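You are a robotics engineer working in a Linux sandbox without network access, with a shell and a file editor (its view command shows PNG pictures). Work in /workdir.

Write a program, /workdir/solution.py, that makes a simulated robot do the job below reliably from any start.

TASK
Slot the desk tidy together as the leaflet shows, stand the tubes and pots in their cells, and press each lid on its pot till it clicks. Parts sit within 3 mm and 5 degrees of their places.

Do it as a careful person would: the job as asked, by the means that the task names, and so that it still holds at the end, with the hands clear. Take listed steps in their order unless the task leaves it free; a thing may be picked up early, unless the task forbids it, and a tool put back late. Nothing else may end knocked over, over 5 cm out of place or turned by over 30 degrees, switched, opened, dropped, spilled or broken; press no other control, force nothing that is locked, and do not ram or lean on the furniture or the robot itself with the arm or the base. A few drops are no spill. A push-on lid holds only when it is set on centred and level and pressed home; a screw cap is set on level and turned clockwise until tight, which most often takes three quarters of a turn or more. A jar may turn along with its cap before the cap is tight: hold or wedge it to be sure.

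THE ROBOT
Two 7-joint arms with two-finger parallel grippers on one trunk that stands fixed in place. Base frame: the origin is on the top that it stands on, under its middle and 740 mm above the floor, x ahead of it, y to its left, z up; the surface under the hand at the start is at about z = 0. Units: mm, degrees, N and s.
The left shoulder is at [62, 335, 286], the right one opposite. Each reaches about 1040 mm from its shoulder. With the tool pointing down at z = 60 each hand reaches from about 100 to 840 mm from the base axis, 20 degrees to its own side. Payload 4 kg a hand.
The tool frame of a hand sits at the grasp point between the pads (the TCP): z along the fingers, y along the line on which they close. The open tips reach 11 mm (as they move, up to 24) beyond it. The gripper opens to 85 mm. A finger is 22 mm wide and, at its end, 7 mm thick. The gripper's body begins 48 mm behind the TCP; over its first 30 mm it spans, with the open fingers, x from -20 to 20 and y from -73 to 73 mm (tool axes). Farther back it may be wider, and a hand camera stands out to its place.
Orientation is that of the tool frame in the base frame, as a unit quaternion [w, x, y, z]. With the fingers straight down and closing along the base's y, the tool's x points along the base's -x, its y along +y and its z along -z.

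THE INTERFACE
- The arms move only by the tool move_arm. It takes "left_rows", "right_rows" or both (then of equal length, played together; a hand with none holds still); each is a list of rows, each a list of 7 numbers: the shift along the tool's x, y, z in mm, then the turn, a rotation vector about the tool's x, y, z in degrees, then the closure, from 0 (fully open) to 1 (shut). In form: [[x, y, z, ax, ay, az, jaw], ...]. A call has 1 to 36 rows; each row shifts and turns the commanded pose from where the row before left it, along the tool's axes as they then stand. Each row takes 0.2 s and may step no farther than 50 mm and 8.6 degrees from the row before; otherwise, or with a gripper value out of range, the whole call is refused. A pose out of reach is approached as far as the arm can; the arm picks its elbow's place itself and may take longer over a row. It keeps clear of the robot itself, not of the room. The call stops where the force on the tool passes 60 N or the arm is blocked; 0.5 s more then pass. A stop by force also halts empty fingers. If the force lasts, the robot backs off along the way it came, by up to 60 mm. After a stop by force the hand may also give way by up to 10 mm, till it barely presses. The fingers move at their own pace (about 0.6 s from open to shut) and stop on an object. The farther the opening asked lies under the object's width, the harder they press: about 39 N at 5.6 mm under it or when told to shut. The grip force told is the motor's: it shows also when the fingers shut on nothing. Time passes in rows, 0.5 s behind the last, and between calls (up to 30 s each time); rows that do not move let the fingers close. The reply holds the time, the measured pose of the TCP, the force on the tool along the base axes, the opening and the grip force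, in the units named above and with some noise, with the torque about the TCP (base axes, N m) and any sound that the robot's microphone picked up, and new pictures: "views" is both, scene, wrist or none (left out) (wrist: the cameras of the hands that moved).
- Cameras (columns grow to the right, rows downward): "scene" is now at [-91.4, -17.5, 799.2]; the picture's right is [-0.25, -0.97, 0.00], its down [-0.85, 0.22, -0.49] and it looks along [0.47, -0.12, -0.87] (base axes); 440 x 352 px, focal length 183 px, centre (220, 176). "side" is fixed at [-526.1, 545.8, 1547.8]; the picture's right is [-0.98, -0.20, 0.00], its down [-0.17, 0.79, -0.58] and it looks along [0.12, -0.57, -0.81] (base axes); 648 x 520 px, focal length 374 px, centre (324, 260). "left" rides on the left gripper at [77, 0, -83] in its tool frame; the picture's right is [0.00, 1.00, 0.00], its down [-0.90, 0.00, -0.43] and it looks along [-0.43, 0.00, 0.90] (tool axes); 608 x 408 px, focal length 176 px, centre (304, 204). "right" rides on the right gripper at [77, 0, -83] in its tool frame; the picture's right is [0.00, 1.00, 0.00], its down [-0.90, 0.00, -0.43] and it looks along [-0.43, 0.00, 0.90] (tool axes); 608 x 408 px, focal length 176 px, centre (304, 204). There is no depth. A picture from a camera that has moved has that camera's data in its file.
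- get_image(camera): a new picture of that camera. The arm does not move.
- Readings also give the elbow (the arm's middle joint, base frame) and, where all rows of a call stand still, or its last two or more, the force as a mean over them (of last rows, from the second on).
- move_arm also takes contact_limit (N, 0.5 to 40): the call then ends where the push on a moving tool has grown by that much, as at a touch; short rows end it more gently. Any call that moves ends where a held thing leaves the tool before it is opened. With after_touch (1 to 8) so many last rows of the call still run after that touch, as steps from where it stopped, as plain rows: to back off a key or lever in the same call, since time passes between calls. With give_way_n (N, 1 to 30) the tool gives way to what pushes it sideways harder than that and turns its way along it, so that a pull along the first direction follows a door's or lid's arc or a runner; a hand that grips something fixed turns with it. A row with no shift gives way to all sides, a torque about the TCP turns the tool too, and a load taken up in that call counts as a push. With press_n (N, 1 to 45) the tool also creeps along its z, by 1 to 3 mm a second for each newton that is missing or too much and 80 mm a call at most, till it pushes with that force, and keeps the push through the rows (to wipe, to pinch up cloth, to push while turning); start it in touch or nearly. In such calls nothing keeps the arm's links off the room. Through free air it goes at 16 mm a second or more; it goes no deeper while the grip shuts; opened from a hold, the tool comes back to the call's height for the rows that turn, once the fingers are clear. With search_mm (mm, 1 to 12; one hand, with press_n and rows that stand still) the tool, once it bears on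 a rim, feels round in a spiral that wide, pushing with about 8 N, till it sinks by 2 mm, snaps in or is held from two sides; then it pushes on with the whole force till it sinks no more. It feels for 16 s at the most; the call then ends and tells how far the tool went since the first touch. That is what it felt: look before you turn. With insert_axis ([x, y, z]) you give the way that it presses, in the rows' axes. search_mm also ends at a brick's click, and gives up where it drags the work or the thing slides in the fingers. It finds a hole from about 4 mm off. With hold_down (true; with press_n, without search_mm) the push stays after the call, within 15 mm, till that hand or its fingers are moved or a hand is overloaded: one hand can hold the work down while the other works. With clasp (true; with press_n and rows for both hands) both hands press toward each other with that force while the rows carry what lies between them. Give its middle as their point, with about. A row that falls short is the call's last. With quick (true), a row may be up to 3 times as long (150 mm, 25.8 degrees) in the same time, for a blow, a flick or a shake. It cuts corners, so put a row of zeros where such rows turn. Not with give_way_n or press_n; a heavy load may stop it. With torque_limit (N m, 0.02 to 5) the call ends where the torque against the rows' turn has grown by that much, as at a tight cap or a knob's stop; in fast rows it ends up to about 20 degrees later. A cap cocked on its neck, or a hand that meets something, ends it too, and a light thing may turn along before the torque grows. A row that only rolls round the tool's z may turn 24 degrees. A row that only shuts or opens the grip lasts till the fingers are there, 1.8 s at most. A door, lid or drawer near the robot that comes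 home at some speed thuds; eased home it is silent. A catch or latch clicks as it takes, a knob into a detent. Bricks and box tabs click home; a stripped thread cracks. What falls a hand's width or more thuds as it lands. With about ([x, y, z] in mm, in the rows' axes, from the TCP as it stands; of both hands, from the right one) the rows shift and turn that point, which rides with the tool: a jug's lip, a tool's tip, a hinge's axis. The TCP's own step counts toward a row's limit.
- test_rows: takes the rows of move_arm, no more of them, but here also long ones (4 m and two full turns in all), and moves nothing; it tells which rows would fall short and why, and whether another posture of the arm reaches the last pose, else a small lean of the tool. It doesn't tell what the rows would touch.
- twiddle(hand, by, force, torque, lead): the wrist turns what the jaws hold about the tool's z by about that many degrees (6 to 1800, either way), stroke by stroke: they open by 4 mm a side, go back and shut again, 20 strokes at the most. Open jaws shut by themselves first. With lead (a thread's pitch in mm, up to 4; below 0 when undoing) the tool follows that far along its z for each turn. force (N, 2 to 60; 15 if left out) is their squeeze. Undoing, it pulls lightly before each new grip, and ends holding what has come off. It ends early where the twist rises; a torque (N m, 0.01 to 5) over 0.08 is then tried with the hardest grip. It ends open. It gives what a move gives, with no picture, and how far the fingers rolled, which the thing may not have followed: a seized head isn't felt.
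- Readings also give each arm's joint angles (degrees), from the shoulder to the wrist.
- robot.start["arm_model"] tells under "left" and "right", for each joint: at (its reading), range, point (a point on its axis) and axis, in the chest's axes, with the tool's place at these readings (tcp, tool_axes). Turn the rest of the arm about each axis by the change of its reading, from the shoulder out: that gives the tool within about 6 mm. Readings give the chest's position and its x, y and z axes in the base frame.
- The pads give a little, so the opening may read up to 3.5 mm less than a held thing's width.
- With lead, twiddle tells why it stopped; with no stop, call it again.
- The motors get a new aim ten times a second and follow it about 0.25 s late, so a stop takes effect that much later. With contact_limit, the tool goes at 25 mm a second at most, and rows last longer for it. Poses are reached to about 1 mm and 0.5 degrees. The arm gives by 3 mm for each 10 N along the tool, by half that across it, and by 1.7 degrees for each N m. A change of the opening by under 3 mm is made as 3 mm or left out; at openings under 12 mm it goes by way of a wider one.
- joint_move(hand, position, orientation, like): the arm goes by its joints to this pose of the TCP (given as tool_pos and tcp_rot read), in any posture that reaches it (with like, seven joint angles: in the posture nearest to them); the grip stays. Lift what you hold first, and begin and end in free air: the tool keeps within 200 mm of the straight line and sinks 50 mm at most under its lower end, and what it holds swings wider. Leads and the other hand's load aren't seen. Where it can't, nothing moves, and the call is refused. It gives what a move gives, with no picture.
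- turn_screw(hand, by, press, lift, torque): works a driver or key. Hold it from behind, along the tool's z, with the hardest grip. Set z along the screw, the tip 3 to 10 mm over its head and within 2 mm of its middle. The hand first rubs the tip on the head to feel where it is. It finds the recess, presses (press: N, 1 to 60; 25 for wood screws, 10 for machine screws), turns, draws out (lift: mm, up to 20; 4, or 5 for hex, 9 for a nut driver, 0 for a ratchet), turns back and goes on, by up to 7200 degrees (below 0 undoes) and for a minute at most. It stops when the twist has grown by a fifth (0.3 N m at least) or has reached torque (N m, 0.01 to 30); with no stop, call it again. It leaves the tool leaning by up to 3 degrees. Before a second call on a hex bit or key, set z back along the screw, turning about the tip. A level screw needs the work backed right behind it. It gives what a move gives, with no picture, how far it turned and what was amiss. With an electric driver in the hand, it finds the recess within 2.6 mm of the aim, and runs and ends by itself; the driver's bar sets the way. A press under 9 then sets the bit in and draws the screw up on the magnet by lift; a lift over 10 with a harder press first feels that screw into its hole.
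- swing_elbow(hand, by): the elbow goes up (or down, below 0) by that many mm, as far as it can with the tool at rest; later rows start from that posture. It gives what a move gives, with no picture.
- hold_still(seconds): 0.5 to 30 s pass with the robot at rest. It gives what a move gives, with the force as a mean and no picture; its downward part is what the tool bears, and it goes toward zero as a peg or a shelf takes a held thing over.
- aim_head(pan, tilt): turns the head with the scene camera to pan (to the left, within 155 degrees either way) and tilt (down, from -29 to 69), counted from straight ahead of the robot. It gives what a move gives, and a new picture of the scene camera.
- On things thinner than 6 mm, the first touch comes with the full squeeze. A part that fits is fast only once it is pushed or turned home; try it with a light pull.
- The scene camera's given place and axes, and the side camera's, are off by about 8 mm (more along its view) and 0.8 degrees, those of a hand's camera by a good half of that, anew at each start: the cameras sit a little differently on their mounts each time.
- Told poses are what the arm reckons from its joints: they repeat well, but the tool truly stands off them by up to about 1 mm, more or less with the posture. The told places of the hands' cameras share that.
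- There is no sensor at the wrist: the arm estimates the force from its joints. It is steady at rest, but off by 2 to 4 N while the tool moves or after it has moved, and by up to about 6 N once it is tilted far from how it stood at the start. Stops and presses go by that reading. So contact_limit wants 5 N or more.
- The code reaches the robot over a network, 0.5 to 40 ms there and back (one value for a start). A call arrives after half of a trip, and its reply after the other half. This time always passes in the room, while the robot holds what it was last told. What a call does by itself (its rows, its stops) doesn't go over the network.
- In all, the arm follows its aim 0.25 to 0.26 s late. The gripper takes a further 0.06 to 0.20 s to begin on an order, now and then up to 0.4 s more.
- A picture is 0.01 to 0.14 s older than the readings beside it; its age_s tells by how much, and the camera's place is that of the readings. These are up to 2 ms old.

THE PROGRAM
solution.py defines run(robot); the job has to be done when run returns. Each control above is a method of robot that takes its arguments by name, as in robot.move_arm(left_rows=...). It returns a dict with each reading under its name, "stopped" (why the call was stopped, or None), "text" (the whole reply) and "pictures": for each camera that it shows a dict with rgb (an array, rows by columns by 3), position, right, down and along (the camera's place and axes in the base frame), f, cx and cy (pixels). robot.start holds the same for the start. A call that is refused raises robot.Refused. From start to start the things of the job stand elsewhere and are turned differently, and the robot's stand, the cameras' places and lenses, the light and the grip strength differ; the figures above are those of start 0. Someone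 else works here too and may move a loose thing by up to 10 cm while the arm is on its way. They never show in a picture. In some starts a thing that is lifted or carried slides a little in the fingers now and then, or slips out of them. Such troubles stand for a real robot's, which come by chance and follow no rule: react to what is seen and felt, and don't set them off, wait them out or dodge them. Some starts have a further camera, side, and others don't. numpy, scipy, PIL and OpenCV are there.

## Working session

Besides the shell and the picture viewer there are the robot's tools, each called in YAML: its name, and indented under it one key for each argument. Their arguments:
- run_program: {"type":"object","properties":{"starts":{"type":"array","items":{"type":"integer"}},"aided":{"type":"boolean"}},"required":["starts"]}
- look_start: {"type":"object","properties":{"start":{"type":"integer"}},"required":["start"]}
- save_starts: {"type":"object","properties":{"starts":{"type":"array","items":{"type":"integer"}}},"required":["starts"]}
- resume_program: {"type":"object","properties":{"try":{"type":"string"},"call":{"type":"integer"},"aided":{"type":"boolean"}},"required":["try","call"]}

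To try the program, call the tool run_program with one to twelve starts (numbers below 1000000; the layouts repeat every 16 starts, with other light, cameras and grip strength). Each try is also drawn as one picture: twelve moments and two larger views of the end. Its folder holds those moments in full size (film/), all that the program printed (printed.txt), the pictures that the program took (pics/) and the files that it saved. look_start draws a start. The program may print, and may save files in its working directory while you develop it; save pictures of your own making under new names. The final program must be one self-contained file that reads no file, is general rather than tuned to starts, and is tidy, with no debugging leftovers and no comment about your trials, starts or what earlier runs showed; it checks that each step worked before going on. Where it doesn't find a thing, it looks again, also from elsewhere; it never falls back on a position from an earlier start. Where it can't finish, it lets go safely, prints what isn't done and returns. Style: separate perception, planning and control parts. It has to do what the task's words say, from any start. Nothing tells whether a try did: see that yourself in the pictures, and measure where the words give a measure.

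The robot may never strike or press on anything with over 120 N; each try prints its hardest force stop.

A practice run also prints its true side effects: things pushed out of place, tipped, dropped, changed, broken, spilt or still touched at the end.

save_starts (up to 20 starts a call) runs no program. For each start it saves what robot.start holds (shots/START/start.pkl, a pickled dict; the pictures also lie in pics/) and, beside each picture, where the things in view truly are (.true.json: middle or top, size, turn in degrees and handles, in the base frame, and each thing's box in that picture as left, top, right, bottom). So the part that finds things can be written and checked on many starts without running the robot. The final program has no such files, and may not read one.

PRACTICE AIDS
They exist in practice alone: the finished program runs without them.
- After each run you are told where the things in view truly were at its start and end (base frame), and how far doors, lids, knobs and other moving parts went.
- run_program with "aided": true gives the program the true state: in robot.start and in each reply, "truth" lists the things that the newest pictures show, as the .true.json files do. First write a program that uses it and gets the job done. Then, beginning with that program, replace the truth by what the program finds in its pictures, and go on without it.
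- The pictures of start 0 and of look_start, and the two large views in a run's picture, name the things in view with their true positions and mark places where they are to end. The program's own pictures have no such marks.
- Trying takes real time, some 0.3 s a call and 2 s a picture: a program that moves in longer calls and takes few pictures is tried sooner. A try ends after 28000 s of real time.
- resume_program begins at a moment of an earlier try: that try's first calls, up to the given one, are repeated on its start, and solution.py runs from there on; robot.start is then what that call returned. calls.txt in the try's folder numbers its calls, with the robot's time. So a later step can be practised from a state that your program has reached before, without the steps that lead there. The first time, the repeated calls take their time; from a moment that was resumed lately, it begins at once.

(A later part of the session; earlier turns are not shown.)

```bash
cd /workdir/dev; cat src/10_kit.py; sed -n 1,110p src/35_plan.py
```

```text
# ======================================================================================
# The kit, as the leaflet shows it
# ======================================================================================

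PITCH = 56.0
BOARD = 4.0
NOTCH = 4.6
FLUTE = 7.6
BASE_HALF = (100.0, 75.5)
BASE_TOP = 15.0
FRONT_STRIPE = 72.0
GROOVE_FLOOR = 7.0
GROOVE_HALF = (3.3, 68.5)
GROOVES = (-1.5 * PITCH, -0.5 * PITCH, 0.5 * PITCH, 1.5 * PITCH)
RACK_PITCH = 34.0
RACK_TOP = 14.0
RACK_FLOOR = 6.0
LEAFLET_FOOT, LEAFLET_SLOPE, LEAFLET_SPANS = 75.0, 1.3, ((-220, 220), (385, 820))
WALL = 255.0
CUP_RADIUS = 22.0
CUP_BORE = 18.5
LID_DISC = 11.0
KNOB_RADIUS = 7.1
PLUG = 6.0
COLOURS = {"purple": (280.0, 48.0, 0.12), "teal": (180.0, 22.0, 0.39), "blue": (216.0, 17.0, 0.33),
           "yellow": (52.0, 15.0, 0.33), "orange": (25.0, 11.0, 0.33), "red": (3.0, 12.0, 0.33)}


@dataclass(eq=False)
class Part:
    """A part's frame lies in the middle of its underside; `home` is that frame in the base's.

    Each kind gives the `corners` of its hull, points `filling` its coloured body and the `outline` of its top."""
    name: str
    home: Pose
    height: float

    @property
    def middle(self):
        return self.height / 2 * UP

    def turned_over(self, pose):
        """The pose in which the part takes up the same room with its top and its foot swapped."""
        return pose @ Pose(2.0 * self.filling().mean(0) * UP, turn([0.0, 180.0, 0.0]))


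def upper_face(pose):
    """Toward which end of its x a lying or leaning panel has its upper face: 1 or -1."""
    return math.copysign(1.0, pose.rot[2, 0])


def steepness(pose):
    """How far from flat a panel lies."""
    return math.degrees(math.acos(min(1.0, abs(pose.rot[2, 0]))))


@dataclass(eq=False)
class Panel(Part):
    """Its x is across the board, its y along it and uphill; `height` is that of its middle.

    The corrugation that shows in its top edge runs along x = `zigzag`.  A notch is given by its y
    and the heights between which it runs; `shade` is how much browner than wood its faces are."""
    half_length: float
    slope: float
    zigzag: float
    notches: list
    shade: tuple
    width = BOARD

    def top(self, y):
        return self.height + self.slope * y

    def corners(self):
        return np.array([[x, y, z] for x in (-BOARD / 2, BOARD / 2) for y in (-self.half_length, self.half_length)
                         for z in (0.0, self.top(y))])

    def border(self, grown=0.0):
        """The corners of its middle plane, in order round it."""
        ends = self.half_length + grown
        return np.array([[0.0, -ends, -grown], [0.0, -ends, self.top(-ends) + grown],
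                         [0.0, ends, self.top(ends) + grown], [0.0, ends, -grown]])

    def filling(self):
        front_low, front_high, back_high, back_low = self.border(-4.0)
        return np.linspace(np.linspace(front_low, front_high, 3), np.linspace(back_low, back_high, 3), 7).reshape(-1, 3)

    def outline(self):
        return np.array([[x, y, self.top(y)] for x in (-BOARD / 2, BOARD / 2)
                         for y in np.linspace(-self.half_length, self.half_length, round(self.half_length / 2.5))])

    def stood_up(self, pose, share=1.0):
        """The pose turned about the panel's foot till it no longer leans, or by a share of that."""
        return pose.nudged([0, 0, 0, 0, share * math.degrees(math.atan2(pose.rot[2, 0], pose.rot[2, 2])), 0])

    def laid_flat(self, pose, z):
        """The pose turned the shortest way till the panel lies flat, with its middle at the height z."""
        axes = shortest_turn(pose.rot[:, 0], upper_face(pose) * UP) @ pose.rot
        return Pose([*pose.apply(self.middle)[:2], z], axes) @ level(*-self.middle)


@dataclass(eq=False)
class Cup(Part):
    """A tube, which is open at both ends, or a pot.

    Its colour is a hue, how far the light may shift that, and the least saturation."""
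    colour: tuple
    width = 2 * CUP_RADIUS

    def corners(self):
        return cylinder(CUP_RADIUS, 0.0, self.height, 12)

    def filling(self):
        return np.concatenate([circle(CUP_RADIUS - 3.0, z, 6) for z in np.linspace(4.0, self.height - 4.0, 4)])

    def outline(self):
        return circle(CUP_RADIUS, self.height, 32)


@dataclass(eq=False)
class Lid(Part):
    colour: tuple
    pot: Cup
    width = 2 * KNOB_RADIUS

    def corners(self):
        return np.r_[cylinder(CUP_RADIUS, PLUG, LID_DISC, 12), circle(KNOB_RADIUS, self.height, 6)]

    def filling(self):
        return np.concatenate([circle(radius, (PLUG + LID_DISC) / 2, 10) for radius in (15.0, CUP_RADIUS - 1.5)])

    def outline(self):
        return np.r_[circle(CUP_RADIUS, LID_DISC), circle(KNOB_RADIUS, self.height, 8)]


SLOPING = [Panel(f"sloping panel {number}", level(u, 0.0, GROOVE_FLOOR), 56.0, 68.0, 0.25, -0.7,
                 [(-PITCH, 25.0, 38.0), (0.0, 32.0, 52.0), (PITCH, 39.0, 66.0)], (0.07, 0.8))
           for number, u in enumerate(GROOVES, 1)]
SLOTTED = [Panel(f"{name} slotted panel", level(0.0, row * PITCH, BASE_TOP, 90.0), height, 96.0, 0.0, 0.6,
                 [(u, 0.0, height / 2) for u in GROOVES], (-0.75, -0.15))
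           for name, row, height in (("tall", 1, 62.0), ("medium", 0, 48.0), ("low", -1, 34.0))]
TUBES = [Cup(f"{name} tube", level(column * PITCH, PITCH / 2, BASE_TOP), height, COLOURS[name])
         for name, column, height in (("purple", 1, 88.0), ("teal", 0, 100.0), ("blue", -1, 112.0))]
POTS = [Cup(f"{name} pot", level(column * PITCH, -PITCH / 2, BASE_TOP), 62.0, COLOURS[name])
        for name, column in (("red", -1), ("orange", 0), ("yellow", 1))]
LIDS = [Lid(f"{pot.name} lid", pot.home.shifted((pot.height - PLUG) * UP), 26.0, pot.colour, pot) for pot in POTS]
STEPS = [SLOPING, *([panel] for panel in SLOTTED), TUBES, POTS, LIDS]
PARTS = [part for step in STEPS for part in step]


@dataclass(eq=False)
class Rack:
    """A tray with a row of panels along its x."""
    name: str
    half: tuple
    panels: list

    def seat(self, panel):
        return level(RACK_PITCH * (self.panels.index(panel) - (len(self.panels) - 1) / 2), 0.0, RACK_FLOOR)


RACKS = [Rack("rack of sloping panels", (63.3, 76.6), SLOPING),
         Rack("rack of slotted panels", (46.0, 104.6), SLOTTED[::-1])]


@dataclass
class Scene:
    """What is known of the table: loose parts have a pose on it, fitted ones a pose in the base's frame.

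    The grid of panels has some play in the base.  Once it is complete, `base` goes by the grid, and `play`
    is the base's own pose in that frame.
    `bumps` are points where the fingers have lately been stopped or have found no hold."""
    base: Pose = None
    racks: dict = field(default_factory=dict)
    loose: dict = field(default_factory=dict)
    fitted: dict = field(default_factory=dict)
    bumps: list = field(default_factory=list)
    play: Pose = field(default_factory=partial(level, 0.0, 0.0, 0.0))

    def poses(self, but=()):
        poses = {**self.loose, **{part: self.base @ pose for part, pose in self.fitted.items()}}
        return {part: pose for part, pose in poses.items() if part not in but}

    def place(self, part):
        """Where a part belongs on the base itself."""
        return self.play @ part.home

    def seat(self, panel):
        """Where a panel stands in its rack."""
        return next(pose @ rack.seat(panel) for rack, pose in self.racks.items() if panel in rack.panels)

    def leaflets(self, grown=0.0):
        """The wedges that the leaflets take up, leaning back behind the slotted panels."""
        section = ((-grown, 0.0), (200.0, 0.0), (200.0 - grown, 200.0 * LEAFLET_SLOPE))
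        return [Solid(self.racks[RACKS[1]].apply([[LEAFLET_FOOT + back, y, z] for y in span for back, z in section]))
                for span in LEAFLET_SPANS]

    def trays(self, top=BASE_TOP):
        """The corners of the base and of the racks."""
        racks = [pose.apply(block(rack.half, top)) for rack, pose in self.racks.items()]
        return [self.base.apply(block(BASE_HALF, top)), *racks]

    def solids(self, but=()):
        """What may hide a thing from view: the parts and the leaflets."""
        return [Solid(pose.apply(part.corners())) for part, pose in self.poses(but).items()] + self.leaflets(-6.0)


# ======================================================================================
# Planning: grips
# ======================================================================================

TALLEST = BASE_TOP + max(tube.height for tube in TUBES)
LOOKING_HEIGHT = TALLEST + 40.0
SWINGING_HEIGHT = TALLEST + 100.0
CARRYING_HEIGHT = TALLEST + 135.0
COLUMN_RADIUS = 72.0
UPRIGHT = 10.0
DEEPEST = 34.0
STRADDLE_DEPTH = 7.0


def robot_outline(arms):
    """Points on the robot's post and on the columns of its arms."""
    plate = [[x, y, 115.0] for x in (-70, 0, 40, 70) for y in (-22, 0, 22)]
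    pole = [circle(22.0, z, 10) + [10.0 - 0.146 * (z - 110.0), 0.0, 0.0] for z in range(110, 600, 30)]
    columns = [circle(COLUMN_RADIUS, z, 16) + [*arm.shoulder[:2], 0.0] for arm in arms for z in range(20, 380, 30)]
    return np.concatenate([plate, circle(42.0, 80.0), *pole, *columns])


def backdrop(scene):
    """Points on the wall, and on the leaflets that lean against it behind the slotted panels."""
    wall = [[WALL, y, z] for y in range(-700, 700, 20) for z in range(0, 500, 25)]
    leaflets = [[LEAFLET_FOOT + back, y, LEAFLET_SLOPE * back]
                for back in range(0, 200, 10) for span in LEAFLET_SPANS for y in np.linspace(*span, 30)]
    return scene.racks[RACKS[1]].apply(wall + leaflets)


def clearance(tool, opening, points):
    """How near the hand comes to any of the points; below zero it overlaps them."""
    local = tool.local(points)
    local = local[(np.abs(local[:, :2]).max(1) < 125.0) & (local[:, 2] < 50.0)]
    boxes = np.concatenate([gripper_boxes(opening), CAMERA_AND_WRIST])
    outside = np.abs(local[:, None] - boxes.mean(1)) - np.abs(boxes[:, 1] - boxes[:, 0]) / 2
    distance = np.linalg.norm(np.maximum(outside, 0.0), axis=-1) + np.minimum(outside.max(-1), 0.0)
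    return distance.min(initial=30.0)


def approach_opening(part):
    return part.width + (10.0 if isinstance(part, Panel) else 14.0)


def gripping_opening(part):
    return part.width - 4.0 if isinstance(part, Cup) else 0.0


def release_opening(part):
    return part.width + (5.0 if isinstance(part, Cup) else 7.0)


def grasps(part):
    """The ways to hold the part by its top, cheapest first: (cost, the tool's pose in the part's frame)."""
    def hold(top, depth, heading=0.0, lean=0.0, along=0.0):
        reach = tip_reach(part.width) * math.cos(math.radians(lean)) + 7.0 * math.sin(math.radians(lean))
        return pointing_down([0.0, along, top - depth + reach], heading, lean)

    if isinstance(part, Panel):
        ways = [(0.9 * (DEEPEST - depth) + 0.5 * abs(along) + 3.0 * (heading < 0),
                 hold(part.top(along), depth, heading, 0.0, along))
                for depth in (DEEPEST, 27.0, 20.0, 14.0, 9.0) for heading in (90.0, -90.0)
                for along in (0, -12, 12, -28, 28, -44, 44, -60) if depth < part.top(along) - 13.0]
    else:
        depths = (12.0,) if isinstance(part, Lid) else (DEEPEST, 27.0, 20.0, 15.0, 11.5)
        ways = [(0.4 * lean + 0.4 * (depths[0] - depth), hold(part.height, depth, 0.0, lean))
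                for depth in depths for lean in (0.0, 12.0, 24.0, 34.0)]
    return [(cost - min(map(first, ways)), grasp) for cost, grasp in sorted(ways, key=first)]


def between_pads(part, grasp):
    """A grasp as it is once the pads have centred the part and squared it up."""
    if not isinstance(part, Panel):
        return Pose(grasp.pos * [1, 0, 1], grasp.rot)
    squared = shortest_turn(grasp.rot[:, 1], [np.sign(grasp.rot[0, 1]), 0.0, 0.0])
    return Pose(grasp.pos * [0, 1, 1], squared @ grasp.rot)


@dataclass
class Plan:
    """Which arm holds a part how, and how the part's frame is spun where it is taken and where it is put."""
    arm: object
    grasp: Pose
    spin_from: float
    spin_to: float
    cost: float


AWKWARD = 35.0
CRAMPED = 90.0


def pose_cost(arm, tool, opening, points=np.zeros((0, 3))):
    """How awkward it is to come down to this pose: over CRAMPED where the hand meets things, infinite out of reach."""
    low, high = arm.posture(tool), arm.posture(tool.at_height(max(tool.pos[2], CARRYING_HEIGHT)))
    if low is None or high is None or max(abs(low[5]), abs(high[5])) > 112.0:
        return math.inf
    if abs(low[6]) > 158.0 or abs(low[6] + wrap(arm.roll(tool) - low[6])) > 166.0:
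        return math.inf
    room = clearance(tool, opening, points)
    strain = max(0.0, 45.0 - high[3]) + max(0.0, low[3] - 130.0) + max(0.0, abs(low[6]) - 140.0)
    crossing = max(0.0, 220.0 - np.linalg.norm((tool.pos - arm.other_shoulder)[:2]))
    return 0.4 * strain + 0.08 * crossing + (40.0 / (room + 0.7) if room > 0.0 else 60.0 - 30.0 * room)


def obstacles(part, scene, arms):
    """Points on all that the hand must keep off, but for the table and the trays."""
    others = [pose.apply(other.outline()[::1 + 2 * (share < 1.0)] * [1.0, 1.0, share])
              for other, pose in scene.poses(but=[part]).items()
              for share in ((1.0,) if isinstance(other, Lid) else (1.0, 0.75, 0.5, 0.25, 0.0))]
```

```bash
cd /workdir/dev; cp -r src /tmp/src_035pre; cat > /tmp/p1.py <<'EOF'
import sys; sys.path.insert(0,'/workdir/dev')
from ed import *
sub('27','''def find_any_way(views, part, scene, place, reach):''','''def clashes(part, pose, scene):
    """Whether the pose puts much of the part where another panel is known to be."""
    def share_inside(panel, at):
        x, y, z = at.local(pose.apply(part.filling())).T
        return np.mean((np.abs(x) < 0.6 * BOARD) & (np.abs(y) < panel.half_length) & (z > 0.0) & (z < panel.top(y)))

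    return any(share_inside(*known) > 0.4 for known in scene.poses(but=[part]).items() if isinstance(known[0], Panel))


def find_any_way(views, part, scene, place, reach):''')
sub('27','''        sureness = favour * marks * fit.share() ** 2 * np.clip(score, 0.0, 1.0) ** 0.5
''','''        sureness = favour * marks * fit.share() ** 2 * np.clip(score, 0.0, 1.0) ** 0.5
        sureness *= not clashes(part, fit.pose, scene)
''')
EOF
python3 /tmp/p1.py; ./final.sh; cd /workdir; python3 dev/lint.py; cat dev/a.py; cat dev/dd.py
```

```text
2706 solution.py
# regression of the search for fallen panels: new code against the logged outcome
from dd import *
import re
run=sys.argv[1]; n,s=map(int,re.match(r'.*/(\d+)_start(\d+)',run).groups())
if n==30: sys.exit()
old={}
for l in open(run+'/log.txt'):
    m=re.match(r'\d+ v(\d+) +searched .*panel( \d)? (\d\.\d\d) .*err\[(.*)\]',l)
    if m: old[int(m[1])+1]=(float(m[3]),np.linalg.norm(np.array(m[4].split(),float)))
seen=[]
for c in cases([(n,s)]):
    if not isinstance(c.part,Panel) or not c.truth or len(c.views)<2 or c.n not in old: continue
    t=np.array(c.truth['centre'])
    if any(np.linalg.norm(t-u)<6 for u in seen) or np.linalg.norm((t-c.place)[:2])>120: continue
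    seen.append(t)
    r=find_any_way(c.views,c.part,c.scene,c.place,150.)
    e=np.linalg.norm(r.pose.apply([0,0,36.5 if c.part in SLOPING else c.part.height/2])-t)
    print(n,s,c.n,c.part.name.replace(' ','_'),c.truth['tilt'],f'{old[c.n][0]:.2f} {old[c.n][1]:.1f} {r.sureness:.2f} {e:.1f}',flush=True)
from dv import *
import functools
@functools.lru_cache(1)
def vs(run): return views(run)
def cases(runs):
    out=[]
    for run in runs:
        f=rundir(run)+'/scenes.pkl'
        last=0
        if not os.path.exists(f): continue
        with open(f,'rb') as fh:
            while True:
                try: d=pickle.load(fh)
                except EOFError: break
                P={p.name:p for p in PARTS}
                sc=Scene(Pose(*d['base']),{r:Pose(*p) for r,p in zip(RACKS,d['racks'])},{P[n]:Pose(*q) for n,q in d['loose'].items()},{P[n]:P[n].home for n in d['fitted']})
                V=vs(run)[:d['n']]; k=0
                if run[0]==15:
                    while k<6 and 'overview' in V[-1-k].tag: k+=1
                else:
                    while 'look_round' in V[-1-k].tag and d['n']-k>last: k+=1
                last=d['n']
                T=sorted(d['truth'],key=lambda t:min([-np.linalg.norm(q.apply([0,0,36.5])-t['centre']) for p,q in sc.poses().items() if p in SLOPING],key=abs,default=0))
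                out.append(types.SimpleNamespace(run=run,n=d['n'],part=P[d['part']],scene=sc,views=V[-k:] if k else [],place=d['place'],truth=T[0] if T else None))
    return out
R15=[(15,s) for s in range(44,52)]
```

```bash
cp /workdir/solution.py /tmp/clean_035.py
```

```text
(no output)
```

run_program:
  starts: [145,146,147,148,149,150,151,152,153,154,155,156]

```text
start 145: the program ran to its end; ended at 933 s after 641 calls; force stops 0; side effects: none; picture: runs/035_start145/film.png
truly, at the start (base frame, mm): grooved base middle [311.0, -45.0, 8.0], turned -86.0 degrees; sloping panel middle [355.0, 213.0, 43.0], turned -90.0 degrees; sloping panel middle [355.0, 179.0, 43.0], turned -90.0 degrees; sloping panel middle [355.0, 145.0, 43.0], turned -90.0 degrees; sloping panel middle [355.0, 111.0, 43.0], turned -90.0 degrees; low slotted panel middle [436.0, -50.0, 23.0], turned -90.0 degrees; medium slotted panel middle [470.0, -50.0, 30.0], turned -90.0 degrees; tall slotted panel middle [504.0, -50.0, 37.0], turned -90.0 degrees; blue pen tube middle [344.0, -364.0, 56.0], turned -23.0 degrees; teal pen tube middle [159.0, -227.0, 50.0], turned -55.0 degrees; purple pen tube middle [463.0, -228.0, 44.0], turned -122.0 degrees; red little pot middle [250.0, -208.0, 31.0], turned -99.0 degrees; orange little pot middle [178.0, 7.0, 31.0], turned -134.0 degrees; yellow little pot middle [592.0, -321.0, 31.0], turned -123.0 degrees; red pot lid middle [135.0, -91.0, 13.0], turned 119.0 degrees; orange pot lid middle [576.0, 233.0, 13.0], turned 123.0 degrees
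truly, at the end (base frame, mm): grooved base middle [318.0, -45.0, 8.0], turned -86.0 degrees; sloping panel middle [312.0, 38.0, 44.0], turned -86.0 degrees; sloping panel middle [316.0, -18.0, 44.0], turned -86.0 degrees; sloping panel middle [319.0, -74.0, 44.0], turned -86.0 degrees; sloping panel middle [323.0, -130.0, 44.0], turned -86.0 degrees; low slotted panel middle [261.0, -50.0, 32.0], turned -86.0 degrees; medium slotted panel middle [318.0, -46.0, 39.0], turned -86.0 degrees; tall slotted panel middle [373.0, -42.0, 46.0], turned -86.0 degrees; blue pen tube middle [342.0, 14.0, 71.0], turned 31.0 degrees; teal pen tube middle [346.0, -43.0, 65.0], turned -11.0 degrees; purple pen tube middle [350.0, -99.0, 59.0], turned -98.0 degrees; red little pot middle [285.0, 9.0, 46.0], turned -124.0 degrees; orange little pot middle [290.0, -47.0, 46.0], turned -90.0 degrees; yellow little pot middle [294.0, -103.0, 46.0], turned -160.0 degrees; red pot lid middle [285.0, 9.0, 84.0], turned 84.0 degrees; orange pot lid middle [290.0, -47.0, 84.0], turned 77.0 degrees

start 146: the program ran to its end; ended at 871 s after 595 calls; force stops 0; side effects: none; picture: runs/035_start146/film.png
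truly, at the start (base frame, mm): grooved base middle [276.0, -60.0, 8.0], turned 6.0 degrees; sloping panel middle [355.0, 263.0, 43.0], turned -90.0 degrees; sloping panel middle [355.0, 229.0, 43.0], turned -90.0 degrees; sloping panel middle [355.0, 195.0, 43.0], turned -90.0 degrees; sloping panel middle [355.0, 161.0, 43.0], turned -90.0 degrees; low slotted panel middle [436.0, 0.0, 23.0], turned -90.0 degrees; medium slotted panel middle [470.0, 0.0, 30.0], turned -90.0 degrees; tall slotted panel middle [504.0, 0.0, 37.0], turned -90.0 degrees; blue pen tube middle [491.0, -310.0, 56.0], turned -43.0 degrees; teal pen tube middle [460.0, -199.0, 50.0], turned -17.0 degrees; purple pen tube middle [365.0, -253.0, 44.0], turned 57.0 degrees; red little pot middle [122.0, -17.0, 31.0], turned 92.0 degrees; orange little pot middle [361.0, -326.0, 31.0], turned 89.0 degrees; yellow little pot middle [247.0, -200.0, 31.0], turned -170.0 degrees; red pot lid middle [86.0, 116.0, 13.0], turned 68.0 degrees; orange pot lid middle [495.0, 259.0, 13.0], turned 102.0 degrees
truly, at the end (base frame, mm): grooved base middle [277.0, -56.0, 8.0], turned 5.0 degrees; sloping panel middle [194.0, -64.0, 44.0], turned 5.0 degrees; sloping panel middle [249.0, -59.0, 44.0], turned 5.0 degrees; sloping panel middle [305.0, -53.0, 44.0], turned 5.0 degrees; sloping panel middle [361.0, -48.0, 44.0], turned 5.0 degrees; low slotted panel middle [283.0, -112.0, 32.0], turned 6.0 degrees; medium slotted panel middle [277.0, -56.0, 39.0], turned 5.0 degrees; tall slotted panel middle [272.0, 0.0, 46.0], turned 5.0 degrees; blue pen tube middle [218.0, -34.0, 71.0], turned 37.0 degrees; teal pen tube middle [275.0, -27.0, 65.0], turned 78.0 degrees; purple pen tube middle [330.0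, -22.0, 59.0], turned 83.0 degrees; red little pot middle [224.0, -89.0, 46.0], turned 47.0 degrees; orange little pot middle [279.0, -84.0, 46.0], turned 174.0 degrees; yellow little pot middle [335.0, -79.0, 46.0], turned -115.0 degrees; red pot lid middle [224.0, -89.0, 84.0], turned 33.0 degrees; orange pot lid middle [279.0, -84.0, 84.0], turned 47.0 degrees

start 147: the program ran to its end; ended at 1750 s after 1022 calls; force stops 1, the hardest at 72 N; side effects: none; picture: runs/035_start147/film.png
truly, at the start (base frame, mm): grooved base middle [228.0, -47.0, 8.0], turned 180.0 degrees; sloping panel middle [355.0, 263.0, 43.0], turned -90.0 degrees; sloping panel middle [355.0, 229.0, 43.0], turned -90.0 degrees; sloping panel middle [355.0, 195.0, 43.0], turned -90.0 degrees; sloping panel middle [355.0, 161.0, 43.0], turned -90.0 degrees; low slotted panel middle [436.0, 0.0, 23.0], turned -90.0 degrees; medium slotted panel middle [470.0, 0.0, 30.0], turned -90.0 degrees; tall slotted panel middle [504.0, 0.0, 37.0], turned -90.0 degrees; blue pen tube middle [437.0, -290.0, 56.0], turned 34.0 degrees; teal pen tube middle [333.0, -283.0, 50.0], turned 27.0 degrees; purple pen tube middle [567.0, -289.0, 44.0], turned 119.0 degrees; red little pot middle [197.0, -230.0, 31.0], turned 51.0 degrees; orange little pot middle [405.0, -182.0, 31.0], turned 105.0 degrees; yellow little pot middle [314.0, -198.0, 31.0], turned -47.0 degrees; red pot lid middle [370.0, 84.0, 13.0], turned -100.0 degrees; orange pot lid middle [261.0, 91.0, 13.0], turned 109.0 degrees
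truly, at the end (base frame, mm): grooved base middle [229.0, -54.0, 8.0], turned 180.0 degrees; sloping panel middle [313.0, -54.0, 44.0], turned 180.0 degrees; sloping panel middle [257.0, -54.0, 44.0], turned 180.0 degrees; sloping panel middle [201.0, -53.0, 44.0], turned 180.0 degrees; sloping panel middle [145.0, -53.0, 44.0], turned 180.0 degrees; low slotted panel middle [228.0, 3.0, 32.0], turned 180.0 degrees; medium slotted panel middle [228.0, -53.0, 39.0], turned 180.0 degrees; tall slotted panel middle [228.0, -109.0, 46.0], turned 180.0 degrees; blue pen tube middle [286.0, -82.0, 71.0], turned 74.0 degrees; teal pen tube middle [229.0, -82.0, 65.0], turned 77.0 degrees; purple pen tube middle [172.0, -82.0, 59.0], turned -56.0 degrees; red little pot middle [285.0, -25.0, 46.0], turned 59.0 degrees; orange little pot middle [229.0, -26.0, 46.0], turned 104.0 degrees; yellow little pot middle [173.0, -25.0, 46.0], turned -57.0 degrees; red pot lid middle [285.0, -25.0, 84.0], turned -119.0 degrees; orange pot lid middle [229.0, -26.0, 84.0], turned 99.0 degrees

start 148: the program ran to its end; ended at 1051 s after 687 calls; force stops 0; side effects: none; picture: runs/035_start148/film.png
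truly, at the start (base frame, mm): grooved base middle [170.0, -32.0, 8.0], turned 75.0 degrees; sloping panel middle [355.0, 263.0, 43.0], turned -90.0 degrees; sloping panel middle [355.0, 229.0, 43.0], turned -90.0 degrees; sloping panel middle [355.0, 195.0, 43.0], turned -90.0 degrees; sloping panel middle [355.0, 161.0, 43.0], turned -90.0 degrees; low slotted panel middle [436.0, 0.0, 23.0], turned -90.0 degrees; medium slotted panel middle [470.0, 0.0, 30.0], turned -90.0 degrees; tall slotted panel middle [504.0, 0.0, 37.0], turned -90.0 degrees; blue pen tube middle [572.0, -292.0, 56.0], turned 44.0 degrees; teal pen tube middle [426.0, -278.0, 50.0], turned -140.0 degrees; purple pen tube middle [469.0, -201.0, 44.0], turned 31.0 degrees; red little pot middle [362.0, -192.0, 31.0], turned -88.0 degrees; orange little pot middle [166.0, -218.0, 31.0], turned -76.0 degrees; yellow little pot middle [336.0, -301.0, 31.0], turned 115.0 degrees; red pot lid middle [159.0, 185.0, 13.0], turned -42.0 degrees; orange pot lid middle [328.0, 83.0, 13.0], turned -105.0 degrees
truly, at the end (base frame, mm): grooved base middle [165.0, -31.0, 8.0], turned 75.0 degrees; sloping panel middle [144.0, -111.0, 44.0], turned 75.0 degrees; sloping panel middle [158.0, -57.0, 44.0], turned 75.0 degrees; sloping panel middle [173.0, -3.0, 44.0], turned 75.0 degrees; sloping panel middle [188.0, 51.0, 44.0], turned 75.0 degrees; low slotted panel middle [220.0, -45.0, 32.0], turned 75.0 degrees; medium slotted panel middle [166.0, -30.0, 39.0], turned 75.0 degrees; tall slotted panel middle [112.0, -15.0, 46.0], turned 75.0 degrees; blue pen tube middle [124.0, -77.0, 71.0], turned 118.0 degrees; teal pen tube middle [138.0, -23.0, 65.0], turned -76.0 degrees; purple pen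 tube middle [153.0, 31.0, 59.0], turned -72.0 degrees; red little pot middle [177.0, -93.0, 46.0], turned -3.0 degrees; orange little pot middle [192.0, -40.0, 46.0], turned -40.0 degrees; yellow little pot middle [208.0, 16.0, 46.0], turned 161.0 degrees; red pot lid middle [177.0, -93.0, 84.0], turned -54.0 degrees; orange pot lid middle [192.0, -40.0, 84.0], turned -106.0 degrees

start 149: the program ran to its end; ended at 893 s after 639 calls; force stops 0; side effects: none; picture: runs/035_start149/film.png
truly, at the start (base frame, mm): grooved base middle [294.0, -76.0, 8.0], turned -80.0 degrees; sloping panel middle [355.0, 213.0, 43.0], turned -90.0 degrees; sloping panel middle [355.0, 179.0, 43.0], turned -90.0 degrees; sloping panel middle [355.0, 145.0, 43.0], turned -90.0 degrees; sloping panel middle [355.0, 111.0, 43.0], turned -90.0 degrees; low slotted panel middle [436.0, -50.0, 23.0], turned -90.0 degrees; medium slotted panel middle [470.0, -50.0, 30.0], turned -90.0 degrees; tall slotted panel middle [504.0, -50.0, 37.0], turned -90.0 degrees; blue pen tube middle [541.0, -334.0, 56.0], turned -15.0 degrees; teal pen tube middle [359.0, -345.0, 50.0], turned -7.0 degrees; purple pen tube middle [72.0, -109.0, 44.0], turned -91.0 degrees; red little pot middle [458.0, -256.0, 31.0], turned 55.0 degrees; orange little pot middle [143.0, -115.0, 31.0], turned -1.0 degrees; yellow little pot middle [201.0, -262.0, 31.0], turned 2.0 degrees; red pot lid middle [172.0, 111.0, 13.0], turned 89.0 degrees; orange pot lid middle [573.0, 229.0, 13.0], turned -156.0 degrees
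truly, at the end (base frame, mm): grooved base middle [303.0, -77.0, 8.0], turned -79.0 degrees; sloping panel middle [287.0, 6.0, 44.0], turned -79.0 degrees; sloping panel middle [297.0, -50.0, 44.0], turned -79.0 degrees; sloping panel middle [307.0, -105.0, 44.0], turned -79.0 degrees; sloping panel middle [318.0, -160.0, 44.0], turned -79.0 degrees; low slotted panel middle [248.0, -88.0, 32.0], turned -80.0 degrees; medium slotted panel middle [303.0, -77.0, 39.0], turned -80.0 degrees; tall slotted panel middle [357.0, -67.0, 46.0], turned -80.0 degrees; blue pen tube middle [320.0, -16.0, 71.0], turned 36.0 degrees; teal pen tube middle [331.0, -72.0, 65.0], turned 44.0 degrees; purple pen tube middle [341.0, -128.0, 59.0], turned -50.0 degrees; red little pot middle [265.0, -27.0, 46.0], turned 96.0 degrees; orange little pot middle [275.0, -81.0, 46.0], turned 9.0 degrees; yellow little pot middle [285.0, -137.0, 46.0], turned 84.0 degrees; red pot lid middle [265.0, -27.0, 84.0], turned 89.0 degrees; orange pot lid middle [275.0, -81.0, 84.0], turned 154.0 degrees

start 150: the program ran to its end; ended at 931 s after 627 calls; force stops 0; side effects: none; picture: runs/035_start150/film.png
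truly, at the start (base frame, mm): grooved base middle [231.0, -17.0, 8.0], turned 109.0 degrees; sloping panel middle [355.0, 263.0, 43.0], turned -90.0 degrees; sloping panel middle [355.0, 229.0, 43.0], turned -90.0 degrees; sloping panel middle [355.0, 195.0, 43.0], turned -90.0 degrees; sloping panel middle [355.0, 161.0, 43.0], turned -90.0 degrees; low slotted panel middle [436.0, 0.0, 23.0], turned -90.0 degrees; medium slotted panel middle [470.0, 0.0, 30.0], turned -90.0 degrees; tall slotted panel middle [504.0, 0.0, 37.0], turned -90.0 degrees; blue pen tube middle [472.0, -148.0, 56.0], turned 179.0 degrees; teal pen tube middle [443.0, -288.0, 50.0], turned 177.0 degrees; purple pen tube middle [351.0, -197.0, 44.0], turned 154.0 degrees; red little pot middle [242.0, -184.0, 31.0], turned -29.0 degrees; orange little pot middle [455.0, -227.0, 31.0], turned 91.0 degrees; yellow little pot middle [353.0, -272.0, 31.0], turned -130.0 degrees; red pot lid middle [32.0, 148.0, 13.0], turned 63.0 degrees; orange pot lid middle [482.0, 302.0, 13.0], turned -156.0 degrees
truly, at the end (base frame, mm): grooved base middle [228.0, -18.0, 8.0], turned 109.0 degrees; sloping panel middle [256.0, -98.0, 44.0], turned 109.0 degrees; sloping panel middle [238.0, -45.0, 44.0], turned 109.0 degrees; sloping panel middle [220.0, 8.0, 44.0], turned 109.0 degrees; sloping panel middle [202.0, 61.0, 44.0], turned 109.0 degrees; low slotted panel middle [282.0, -1.0, 32.0], turned 109.0 degrees; medium slotted panel middle [229.0, -19.0, 39.0], turned 109.0 degrees; tall slotted panel middle [176.0, -37.0, 46.0], turned 109.0 degrees; blue pen tube middle [220.0, -80.0, 71.0], turned -153.0 degrees; teal pen tube middle [202.0, -28.0, 65.0], turned -124.0 degrees; purple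 pen tube middle [184.0, 25.0, 59.0], turned -127.0 degrees; red little pot middle [273.0, -63.0, 46.0], turned -80.0 degrees; orange little pot middle [255.0, -9.0, 46.0], turned 130.0 degrees; yellow little pot middle [237.0, 44.0, 46.0], turned -82.0 degrees; red pot lid middle [273.0, -63.0, 84.0], turned 22.0 degrees; orange pot lid middle [255.0, -9.0, 84.0], turned 153.0 degrees

start 151: the program ran to its end; ended at 3309 s after 1638 calls; force stops 0; side effects: tower yellow was pushed out of place; tower yellow was dropped, not set down; picture: runs/035_start151/film.png
truly, at the start (base frame, mm): grooved base middle [329.0, 15.0, 8.0], turned -93.0 degrees; sloping panel middle [355.0, 263.0, 43.0], turned -90.0 degrees; sloping panel middle [355.0, 229.0, 43.0], turned -90.0 degrees; sloping panel middle [355.0, 195.0, 43.0], turned -90.0 degrees; sloping panel middle [355.0, 161.0, 43.0], turned -90.0 degrees; low slotted panel middle [436.0, 0.0, 23.0], turned -90.0 degrees; medium slotted panel middle [470.0, 0.0, 30.0], turned -90.0 degrees; tall slotted panel middle [504.0, 0.0, 37.0], turned -90.0 degrees; blue pen tube middle [536.0, -222.0, 56.0], turned -73.0 degrees; teal pen tube middle [487.0, -310.0, 50.0], turned 115.0 degrees; purple pen tube middle [89.0, -126.0, 44.0], turned -121.0 degrees; red little pot middle [280.0, -210.0, 31.0], turned 108.0 degrees; orange little pot middle [114.0, -45.0, 31.0], turned -32.0 degrees; yellow little pot middle [430.0, -146.0, 31.0], turned 52.0 degrees; red pot lid middle [181.0, 31.0, 13.0], turned 123.0 degrees; orange pot lid middle [149.0, 143.0, 13.0], turned 175.0 degrees
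truly, at the end (base frame, mm): grooved base middle [336.0, 13.0, 8.0], turned -93.0 degrees; sloping panel middle [341.0, 96.0, 44.0], turned -93.0 degrees; sloping panel middle [338.0, 41.0, 44.0], turned -93.0 degrees; sloping panel middle [335.0, -15.0, 44.0], turned -93.0 degrees; sloping panel middle [332.0, -71.0, 44.0], turned -93.0 degrees; low slotted panel middle [280.0, 16.0, 32.0], turned -93.0 degrees; medium slotted panel middle [336.0, 13.0, 39.0], turned -93.0 degrees; tall slotted panel middle [392.0, 10.0, 46.0], turned -93.0 degrees; blue pen tube middle [367.0, 68.0, 71.0], turned -36.0 degrees; teal pen tube middle [364.0, 12.0, 65.0], turned 162.0 degrees; purple pen tube middle [360.0, -44.0, 59.0], turned -15.0 degrees; red little pot middle [310.0, 71.0, 46.0], turned 166.0 degrees; orange little pot middle [307.0, 15.0, 46.0], turned -114.0 degrees; yellow little pot middle [76.0, 246.0, 22.0], turned 81.0 degrees; red pot lid middle [310.0, 71.0, 84.0], turned 110.0 degrees; orange pot lid middle [307.0, 15.0, 84.0], turned 151.0 degrees
Not finished: the yellow pot lid lies out of the fingers' reach.  Not fitted: yellow pot lid.

start 152: the program ran to its end; ended at 1013 s after 707 calls; force stops 0; side effects: none; picture: runs/035_start152/film.png
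truly, at the start (base frame, mm): grooved base middle [202.0, 18.0, 8.0], turned 117.0 degrees; sloping panel middle [355.0, 263.0, 43.0], turned -90.0 degrees; sloping panel middle [355.0, 229.0, 43.0], turned -90.0 degrees; sloping panel middle [355.0, 195.0, 43.0], turned -90.0 degrees; sloping panel middle [355.0, 161.0, 43.0], turned -90.0 degrees; low slotted panel middle [436.0, 0.0, 23.0], turned -90.0 degrees; medium slotted panel middle [470.0, 0.0, 30.0], turned -90.0 degrees; tall slotted panel middle [504.0, 0.0, 37.0], turned -90.0 degrees; blue pen tube middle [513.0, -268.0, 56.0], turned -125.0 degrees; teal pen tube middle [496.0, -161.0, 50.0], turned 161.0 degrees; purple pen tube middle [376.0, -147.0, 44.0], turned -110.0 degrees; red little pot middle [375.0, 86.0, 31.0], turned -72.0 degrees; orange little pot middle [296.0, -193.0, 31.0], turned -15.0 degrees; yellow little pot middle [336.0, -293.0, 31.0], turned 27.0 degrees; red pot lid middle [175.0, 219.0, 13.0], turned -20.0 degrees; orange pot lid middle [420.0, 308.0, 13.0], turned -66.0 degrees
truly, at the end (base frame, mm): grooved base middle [203.0, 20.0, 8.0], turned 116.0 degrees; sloping panel middle [240.0, -54.0, 44.0], turned 116.0 degrees; sloping panel middle [215.0, -4.0, 44.0], turned 116.0 degrees; sloping panel middle [190.0, 46.0, 44.0], turned 116.0 degrees; sloping panel middle [166.0, 96.0, 44.0], turned 116.0 degrees; low slotted panel middle [253.0, 46.0, 32.0], turned 116.0 degrees; medium slotted panel middle [203.0, 21.0, 39.0], turned 116.0 degrees; tall slotted panel middle [153.0, -4.0, 46.0], turned 116.0 degrees; blue pen tube middle [203.0, -41.0, 71.0], turned -68.0 degrees; teal pen tube middle [178.0, 8.0, 65.0], turned -147.0 degrees; purple pen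 tube middle [154.0, 57.0, 59.0], turned -64.0 degrees; red little pot middle [253.0, -17.0, 46.0], turned 35.0 degrees; orange little pot middle [228.0, 32.0, 46.0], turned 75.0 degrees; yellow little pot middle [204.0, 82.0, 46.0], turned 93.0 degrees; red pot lid middle [253.0, -17.0, 84.0], turned -43.0 degrees; orange pot lid middle [228.0, 32.0, 84.0], turned -120.0 degrees

start 153: the program ran to its end; ended at 995 s after 685 calls; force stops 0; side effects: none; picture: runs/035_start153/film.png
truly, at the start (base frame, mm): grooved base middle [327.0, -75.0, 8.0], turned -94.0 degrees; sloping panel middle [355.0, 163.0, 43.0], turned -90.0 degrees; sloping panel middle [355.0, 129.0, 43.0], turned -90.0 degrees; sloping panel middle [355.0, 95.0, 43.0], turned -90.0 degrees; sloping panel middle [355.0, 61.0, 43.0], turned -90.0 degrees; low slotted panel middle [436.0, -100.0, 23.0], turned -90.0 degrees; medium slotted panel middle [470.0, -100.0, 30.0], turned -90.0 degrees; tall slotted panel middle [504.0, -100.0, 37.0], turned -90.0 degrees; blue pen tube middle [486.0, -276.0, 56.0], turned -76.0 degrees; teal pen tube middle [270.0, -322.0, 50.0], turned 73.0 degrees; purple pen tube middle [361.0, -226.0, 44.0], turned -154.0 degrees; red little pot middle [198.0, -233.0, 31.0], turned -57.0 degrees; orange little pot middle [161.0, -131.0, 31.0], turned -34.0 degrees; yellow little pot middle [402.0, -354.0, 31.0], turned 113.0 degrees; red pot lid middle [115.0, -1.0, 13.0], turned 41.0 degrees; orange pot lid middle [476.0, 77.0, 13.0], turned 81.0 degrees
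truly, at the end (base frame, mm): grooved base middle [323.0, -76.0, 8.0], turned -94.0 degrees; sloping panel middle [329.0, 8.0, 44.0], turned -94.0 degrees; sloping panel middle [325.0, -48.0, 44.0], turned -94.0 degrees; sloping panel middle [321.0, -104.0, 44.0], turned -94.0 degrees; sloping panel middle [317.0, -160.0, 44.0], turned -94.0 degrees; low slotted panel middle [267.0, -72.0, 32.0], turned -94.0 degrees; medium slotted panel middle [323.0, -76.0, 39.0], turned -94.0 degrees; tall slotted panel middle [379.0, -80.0, 46.0], turned -94.0 degrees; blue pen tube middle [356.0, -21.0, 71.0], turned -20.0 degrees; teal pen tube middle [351.0, -77.0, 65.0], turned 129.0 degrees; purple pen tube middle [346.0, -134.0, 59.0], turned -48.0 degrees; red little pot middle [299.0, -17.0, 46.0], turned -40.0 degrees; orange little pot middle [295.0, -73.0, 46.0], turned -151.0 degrees; yellow little pot middle [290.0, -130.0, 46.0], turned 147.0 degrees; red pot lid middle [299.0, -17.0, 84.0], turned 7.0 degrees; orange pot lid middle [295.0, -73.0, 84.0], turned 87.0 degrees

start 154: the program ran to its end; ended at 886 s after 632 calls; force stops 0; side effects: none; picture: runs/035_start154/film.png
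truly, at the start (base frame, mm): grooved base middle [333.0, 15.0, 8.0], turned -88.0 degrees; sloping panel middle [355.0, 263.0, 43.0], turned -90.0 degrees; sloping panel middle [355.0, 229.0, 43.0], turned -90.0 degrees; sloping panel middle [355.0, 195.0, 43.0], turned -90.0 degrees; sloping panel middle [355.0, 161.0, 43.0], turned -90.0 degrees; low slotted panel middle [436.0, 0.0, 23.0], turned -90.0 degrees; medium slotted panel middle [470.0, 0.0, 30.0], turned -90.0 degrees; tall slotted panel middle [504.0, 0.0, 37.0], turned -90.0 degrees; blue pen tube middle [333.0, -306.0, 56.0], turned -151.0 degrees; teal pen tube middle [411.0, -260.0, 50.0], turned 49.0 degrees; purple pen tube middle [100.0, 87.0, 44.0], turned -77.0 degrees; red little pot middle [166.0, -59.0, 31.0], turned -156.0 degrees; orange little pot middle [288.0, -179.0, 31.0], turned -42.0 degrees; yellow little pot middle [98.0, -147.0, 31.0], turned 44.0 degrees; red pot lid middle [200.0, 109.0, 13.0], turned 15.0 degrees; orange pot lid middle [383.0, -166.0, 13.0], turned -162.0 degrees
truly, at the end (base frame, mm): grooved base middle [336.0, 15.0, 8.0], turned -88.0 degrees; sloping panel middle [332.0, 99.0, 44.0], turned -88.0 degrees; sloping panel middle [334.0, 43.0, 44.0], turned -88.0 degrees; sloping panel middle [336.0, -13.0, 44.0], turned -88.0 degrees; sloping panel middle [337.0, -69.0, 44.0], turned -88.0 degrees; low slotted panel middle [279.0, 13.0, 32.0], turned -88.0 degrees; medium slotted panel middle [335.0, 14.0, 39.0], turned -88.0 degrees; tall slotted panel middle [391.0, 16.0, 46.0], turned -88.0 degrees; blue pen tube middle [362.0, 73.0, 71.0], turned -99.0 degrees; teal pen tube middle [364.0, 17.0, 65.0], turned 91.0 degrees; purple pen tube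 middle [366.0, -41.0, 59.0], turned 25.0 degrees; red little pot middle [306.0, 70.0, 46.0], turned -174.0 degrees; orange little pot middle [307.0, 16.0, 46.0], turned 30.0 degrees; yellow little pot middle [309.0, -41.0, 46.0], turned 65.0 degrees; red pot lid middle [306.0, 70.0, 84.0], turned 27.0 degrees; orange pot lid middle [307.0, 16.0, 84.0], turned -161.0 degrees

start 155: the program ran to its end; ended at 881 s after 611 calls; force stops 0; side effects: none; picture: runs/035_start155/film.png
truly, at the start (base frame, mm): grooved base middle [310.0, -54.0, 8.0], turned -86.0 degrees; sloping panel middle [355.0, 213.0, 43.0], turned -90.0 degrees; sloping panel middle [355.0, 179.0, 43.0], turned -90.0 degrees; sloping panel middle [355.0, 145.0, 43.0], turned -90.0 degrees; sloping panel middle [355.0, 111.0, 43.0], turned -90.0 degrees; low slotted panel middle [436.0, -50.0, 23.0], turned -90.0 degrees; medium slotted panel middle [470.0, -50.0, 30.0], turned -90.0 degrees; tall slotted panel middle [504.0, -50.0, 37.0], turned -90.0 degrees; blue pen tube middle [574.0, -342.0, 56.0], turned -114.0 degrees; teal pen tube middle [470.0, -226.0, 50.0], turned -97.0 degrees; purple pen tube middle [375.0, -238.0, 44.0], turned -7.0 degrees; red little pot middle [168.0, -248.0, 31.0], turned 24.0 degrees; orange little pot middle [164.0, -167.0, 31.0], turned 118.0 degrees; yellow little pot middle [495.0, -314.0, 31.0], turned -78.0 degrees; red pot lid middle [124.0, 59.0, 13.0], turned -70.0 degrees; orange pot lid middle [478.0, 91.0, 13.0], turned -90.0 degrees
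truly, at the end (base frame, mm): grooved base middle [318.0, -55.0, 8.0], turned -86.0 degrees; sloping panel middle [312.0, 29.0, 44.0], turned -86.0 degrees; sloping panel middle [316.0, -27.0, 44.0], turned -86.0 degrees; sloping panel middle [319.0, -83.0, 44.0], turned -86.0 degrees; sloping panel middle [323.0, -139.0, 44.0], turned -86.0 degrees; low slotted panel middle [261.0, -59.0, 32.0], turned -86.0 degrees; medium slotted panel middle [318.0, -56.0, 39.0], turned -86.0 degrees; tall slotted panel middle [374.0, -52.0, 46.0], turned -86.0 degrees; blue pen tube middle [342.0, 3.0, 71.0], turned -60.0 degrees; teal pen tube middle [345.0, -53.0, 65.0], turned -59.0 degrees; purple pen tube middle [349.0, -109.0, 59.0], turned -3.0 degrees; red little pot middle [286.0, -1.0, 46.0], turned 157.0 degrees; orange little pot middle [289.0, -56.0, 46.0], turned 142.0 degrees; yellow little pot middle [292.0, -112.0, 46.0], turned -35.0 degrees; red pot lid middle [286.0, -1.0, 84.0], turned -96.0 degrees; orange pot lid middle [289.0, -56.0, 84.0], turned -86.0 degrees

start 156: the program ran to its end; ended at 1005 s after 698 calls; force stops 0; side effects: none; picture: runs/035_start156/film.png
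truly, at the start (base frame, mm): grooved base middle [313.0, -84.0, 8.0], turned -89.0 degrees; sloping panel middle [355.0, 163.0, 43.0], turned -90.0 degrees; sloping panel middle [355.0, 129.0, 43.0], turned -90.0 degrees; sloping panel middle [355.0, 95.0, 43.0], turned -90.0 degrees; sloping panel middle [355.0, 61.0, 43.0], turned -90.0 degrees; low slotted panel middle [436.0, -100.0, 23.0], turned -90.0 degrees; medium slotted panel middle [470.0, -100.0, 30.0], turned -90.0 degrees; tall slotted panel middle [504.0, -100.0, 37.0], turned -90.0 degrees; blue pen tube middle [525.0, -405.0, 56.0], turned -66.0 degrees; teal pen tube middle [425.0, -320.0, 50.0], turned -115.0 degrees; purple pen tube middle [375.0, -231.0, 44.0], turned 68.0 degrees; red little pot middle [154.0, -196.0, 31.0], turned 124.0 degrees; orange little pot middle [243.0, -246.0, 31.0], turned 39.0 degrees; yellow little pot middle [180.0, -395.0, 31.0], turned -66.0 degrees; red pot lid middle [107.0, -86.0, 13.0], turned -58.0 degrees; orange pot lid middle [611.0, 173.0, 13.0], turned 156.0 degrees
truly, at the end (base frame, mm): grooved base middle [311.0, -86.0, 8.0], turned -89.0 degrees; sloping panel middle [309.0, -2.0, 44.0], turned -89.0 degrees; sloping panel middle [310.0, -58.0, 44.0], turned -89.0 degrees; sloping panel middle [311.0, -114.0, 44.0], turned -89.0 degrees; sloping panel middle [313.0, -170.0, 44.0], turned -89.0 degrees; low slotted panel middle [255.0, -88.0, 32.0], turned -88.0 degrees; medium slotted panel middle [311.0, -86.0, 39.0], turned -88.0 degrees; tall slotted panel middle [367.0, -85.0, 46.0], turned -88.0 degrees; blue pen tube middle [338.0, -29.0, 71.0], turned -15.0 degrees; teal pen tube middle [338.0, -85.0, 65.0], turned -84.0 degrees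; purple pen tube middle [340.0, -142.0, 59.0], turned 179.0 degrees; red little pot middle [282.0, -30.0, 46.0], turned 126.0 degrees; orange little pot middle [283.0, -86.0, 46.0], turned 108.0 degrees; yellow little pot middle [284.0, -142.0, 46.0], turned -2.0 degrees; red pot lid middle [282.0, -30.0, 84.0], turned -97.0 degrees; orange pot lid middle [283.0, -86.0, 84.0], turned 107.0 degrees
```

View /workdir/runs/035_start151/film.png

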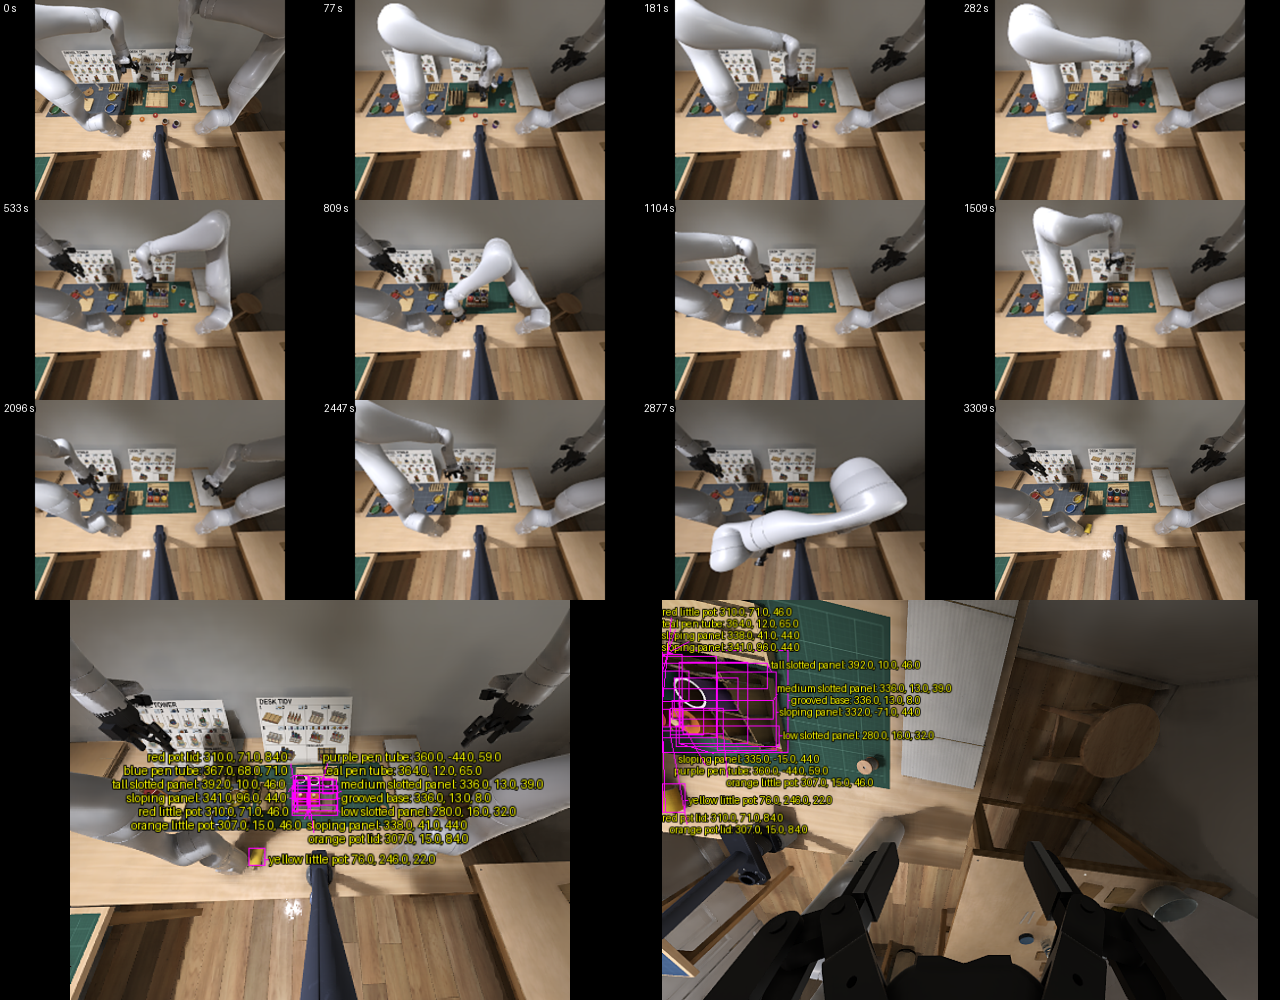

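```bash
cd /workdir/runs/035_start151; ls; ls pics | wc -l; ls film; head -5 calls.txt; wc -l calls.txt; cat printed.txt
```

```text
calls.txt
film
film.png
pics
printed.txt
solution.py
876
00_0s.png
01_77s.png
02_181s.png
03_282s.png
04_533s.png
05_809s.png
06_1104s.png
07_1509s.png
08_2096s.png
09_2447s.png
10_2877s.png
11_3309s.png
1 6.3 s joint_move
2 14.6 s joint_move
3 15.3 s move_arm
4 16.0 s move_arm
5 18.9 s move_arm
1633 calls.txt
Not finished: the yellow pot lid lies out of the fingers' reach.  Not fitted: yellow pot lid.
```

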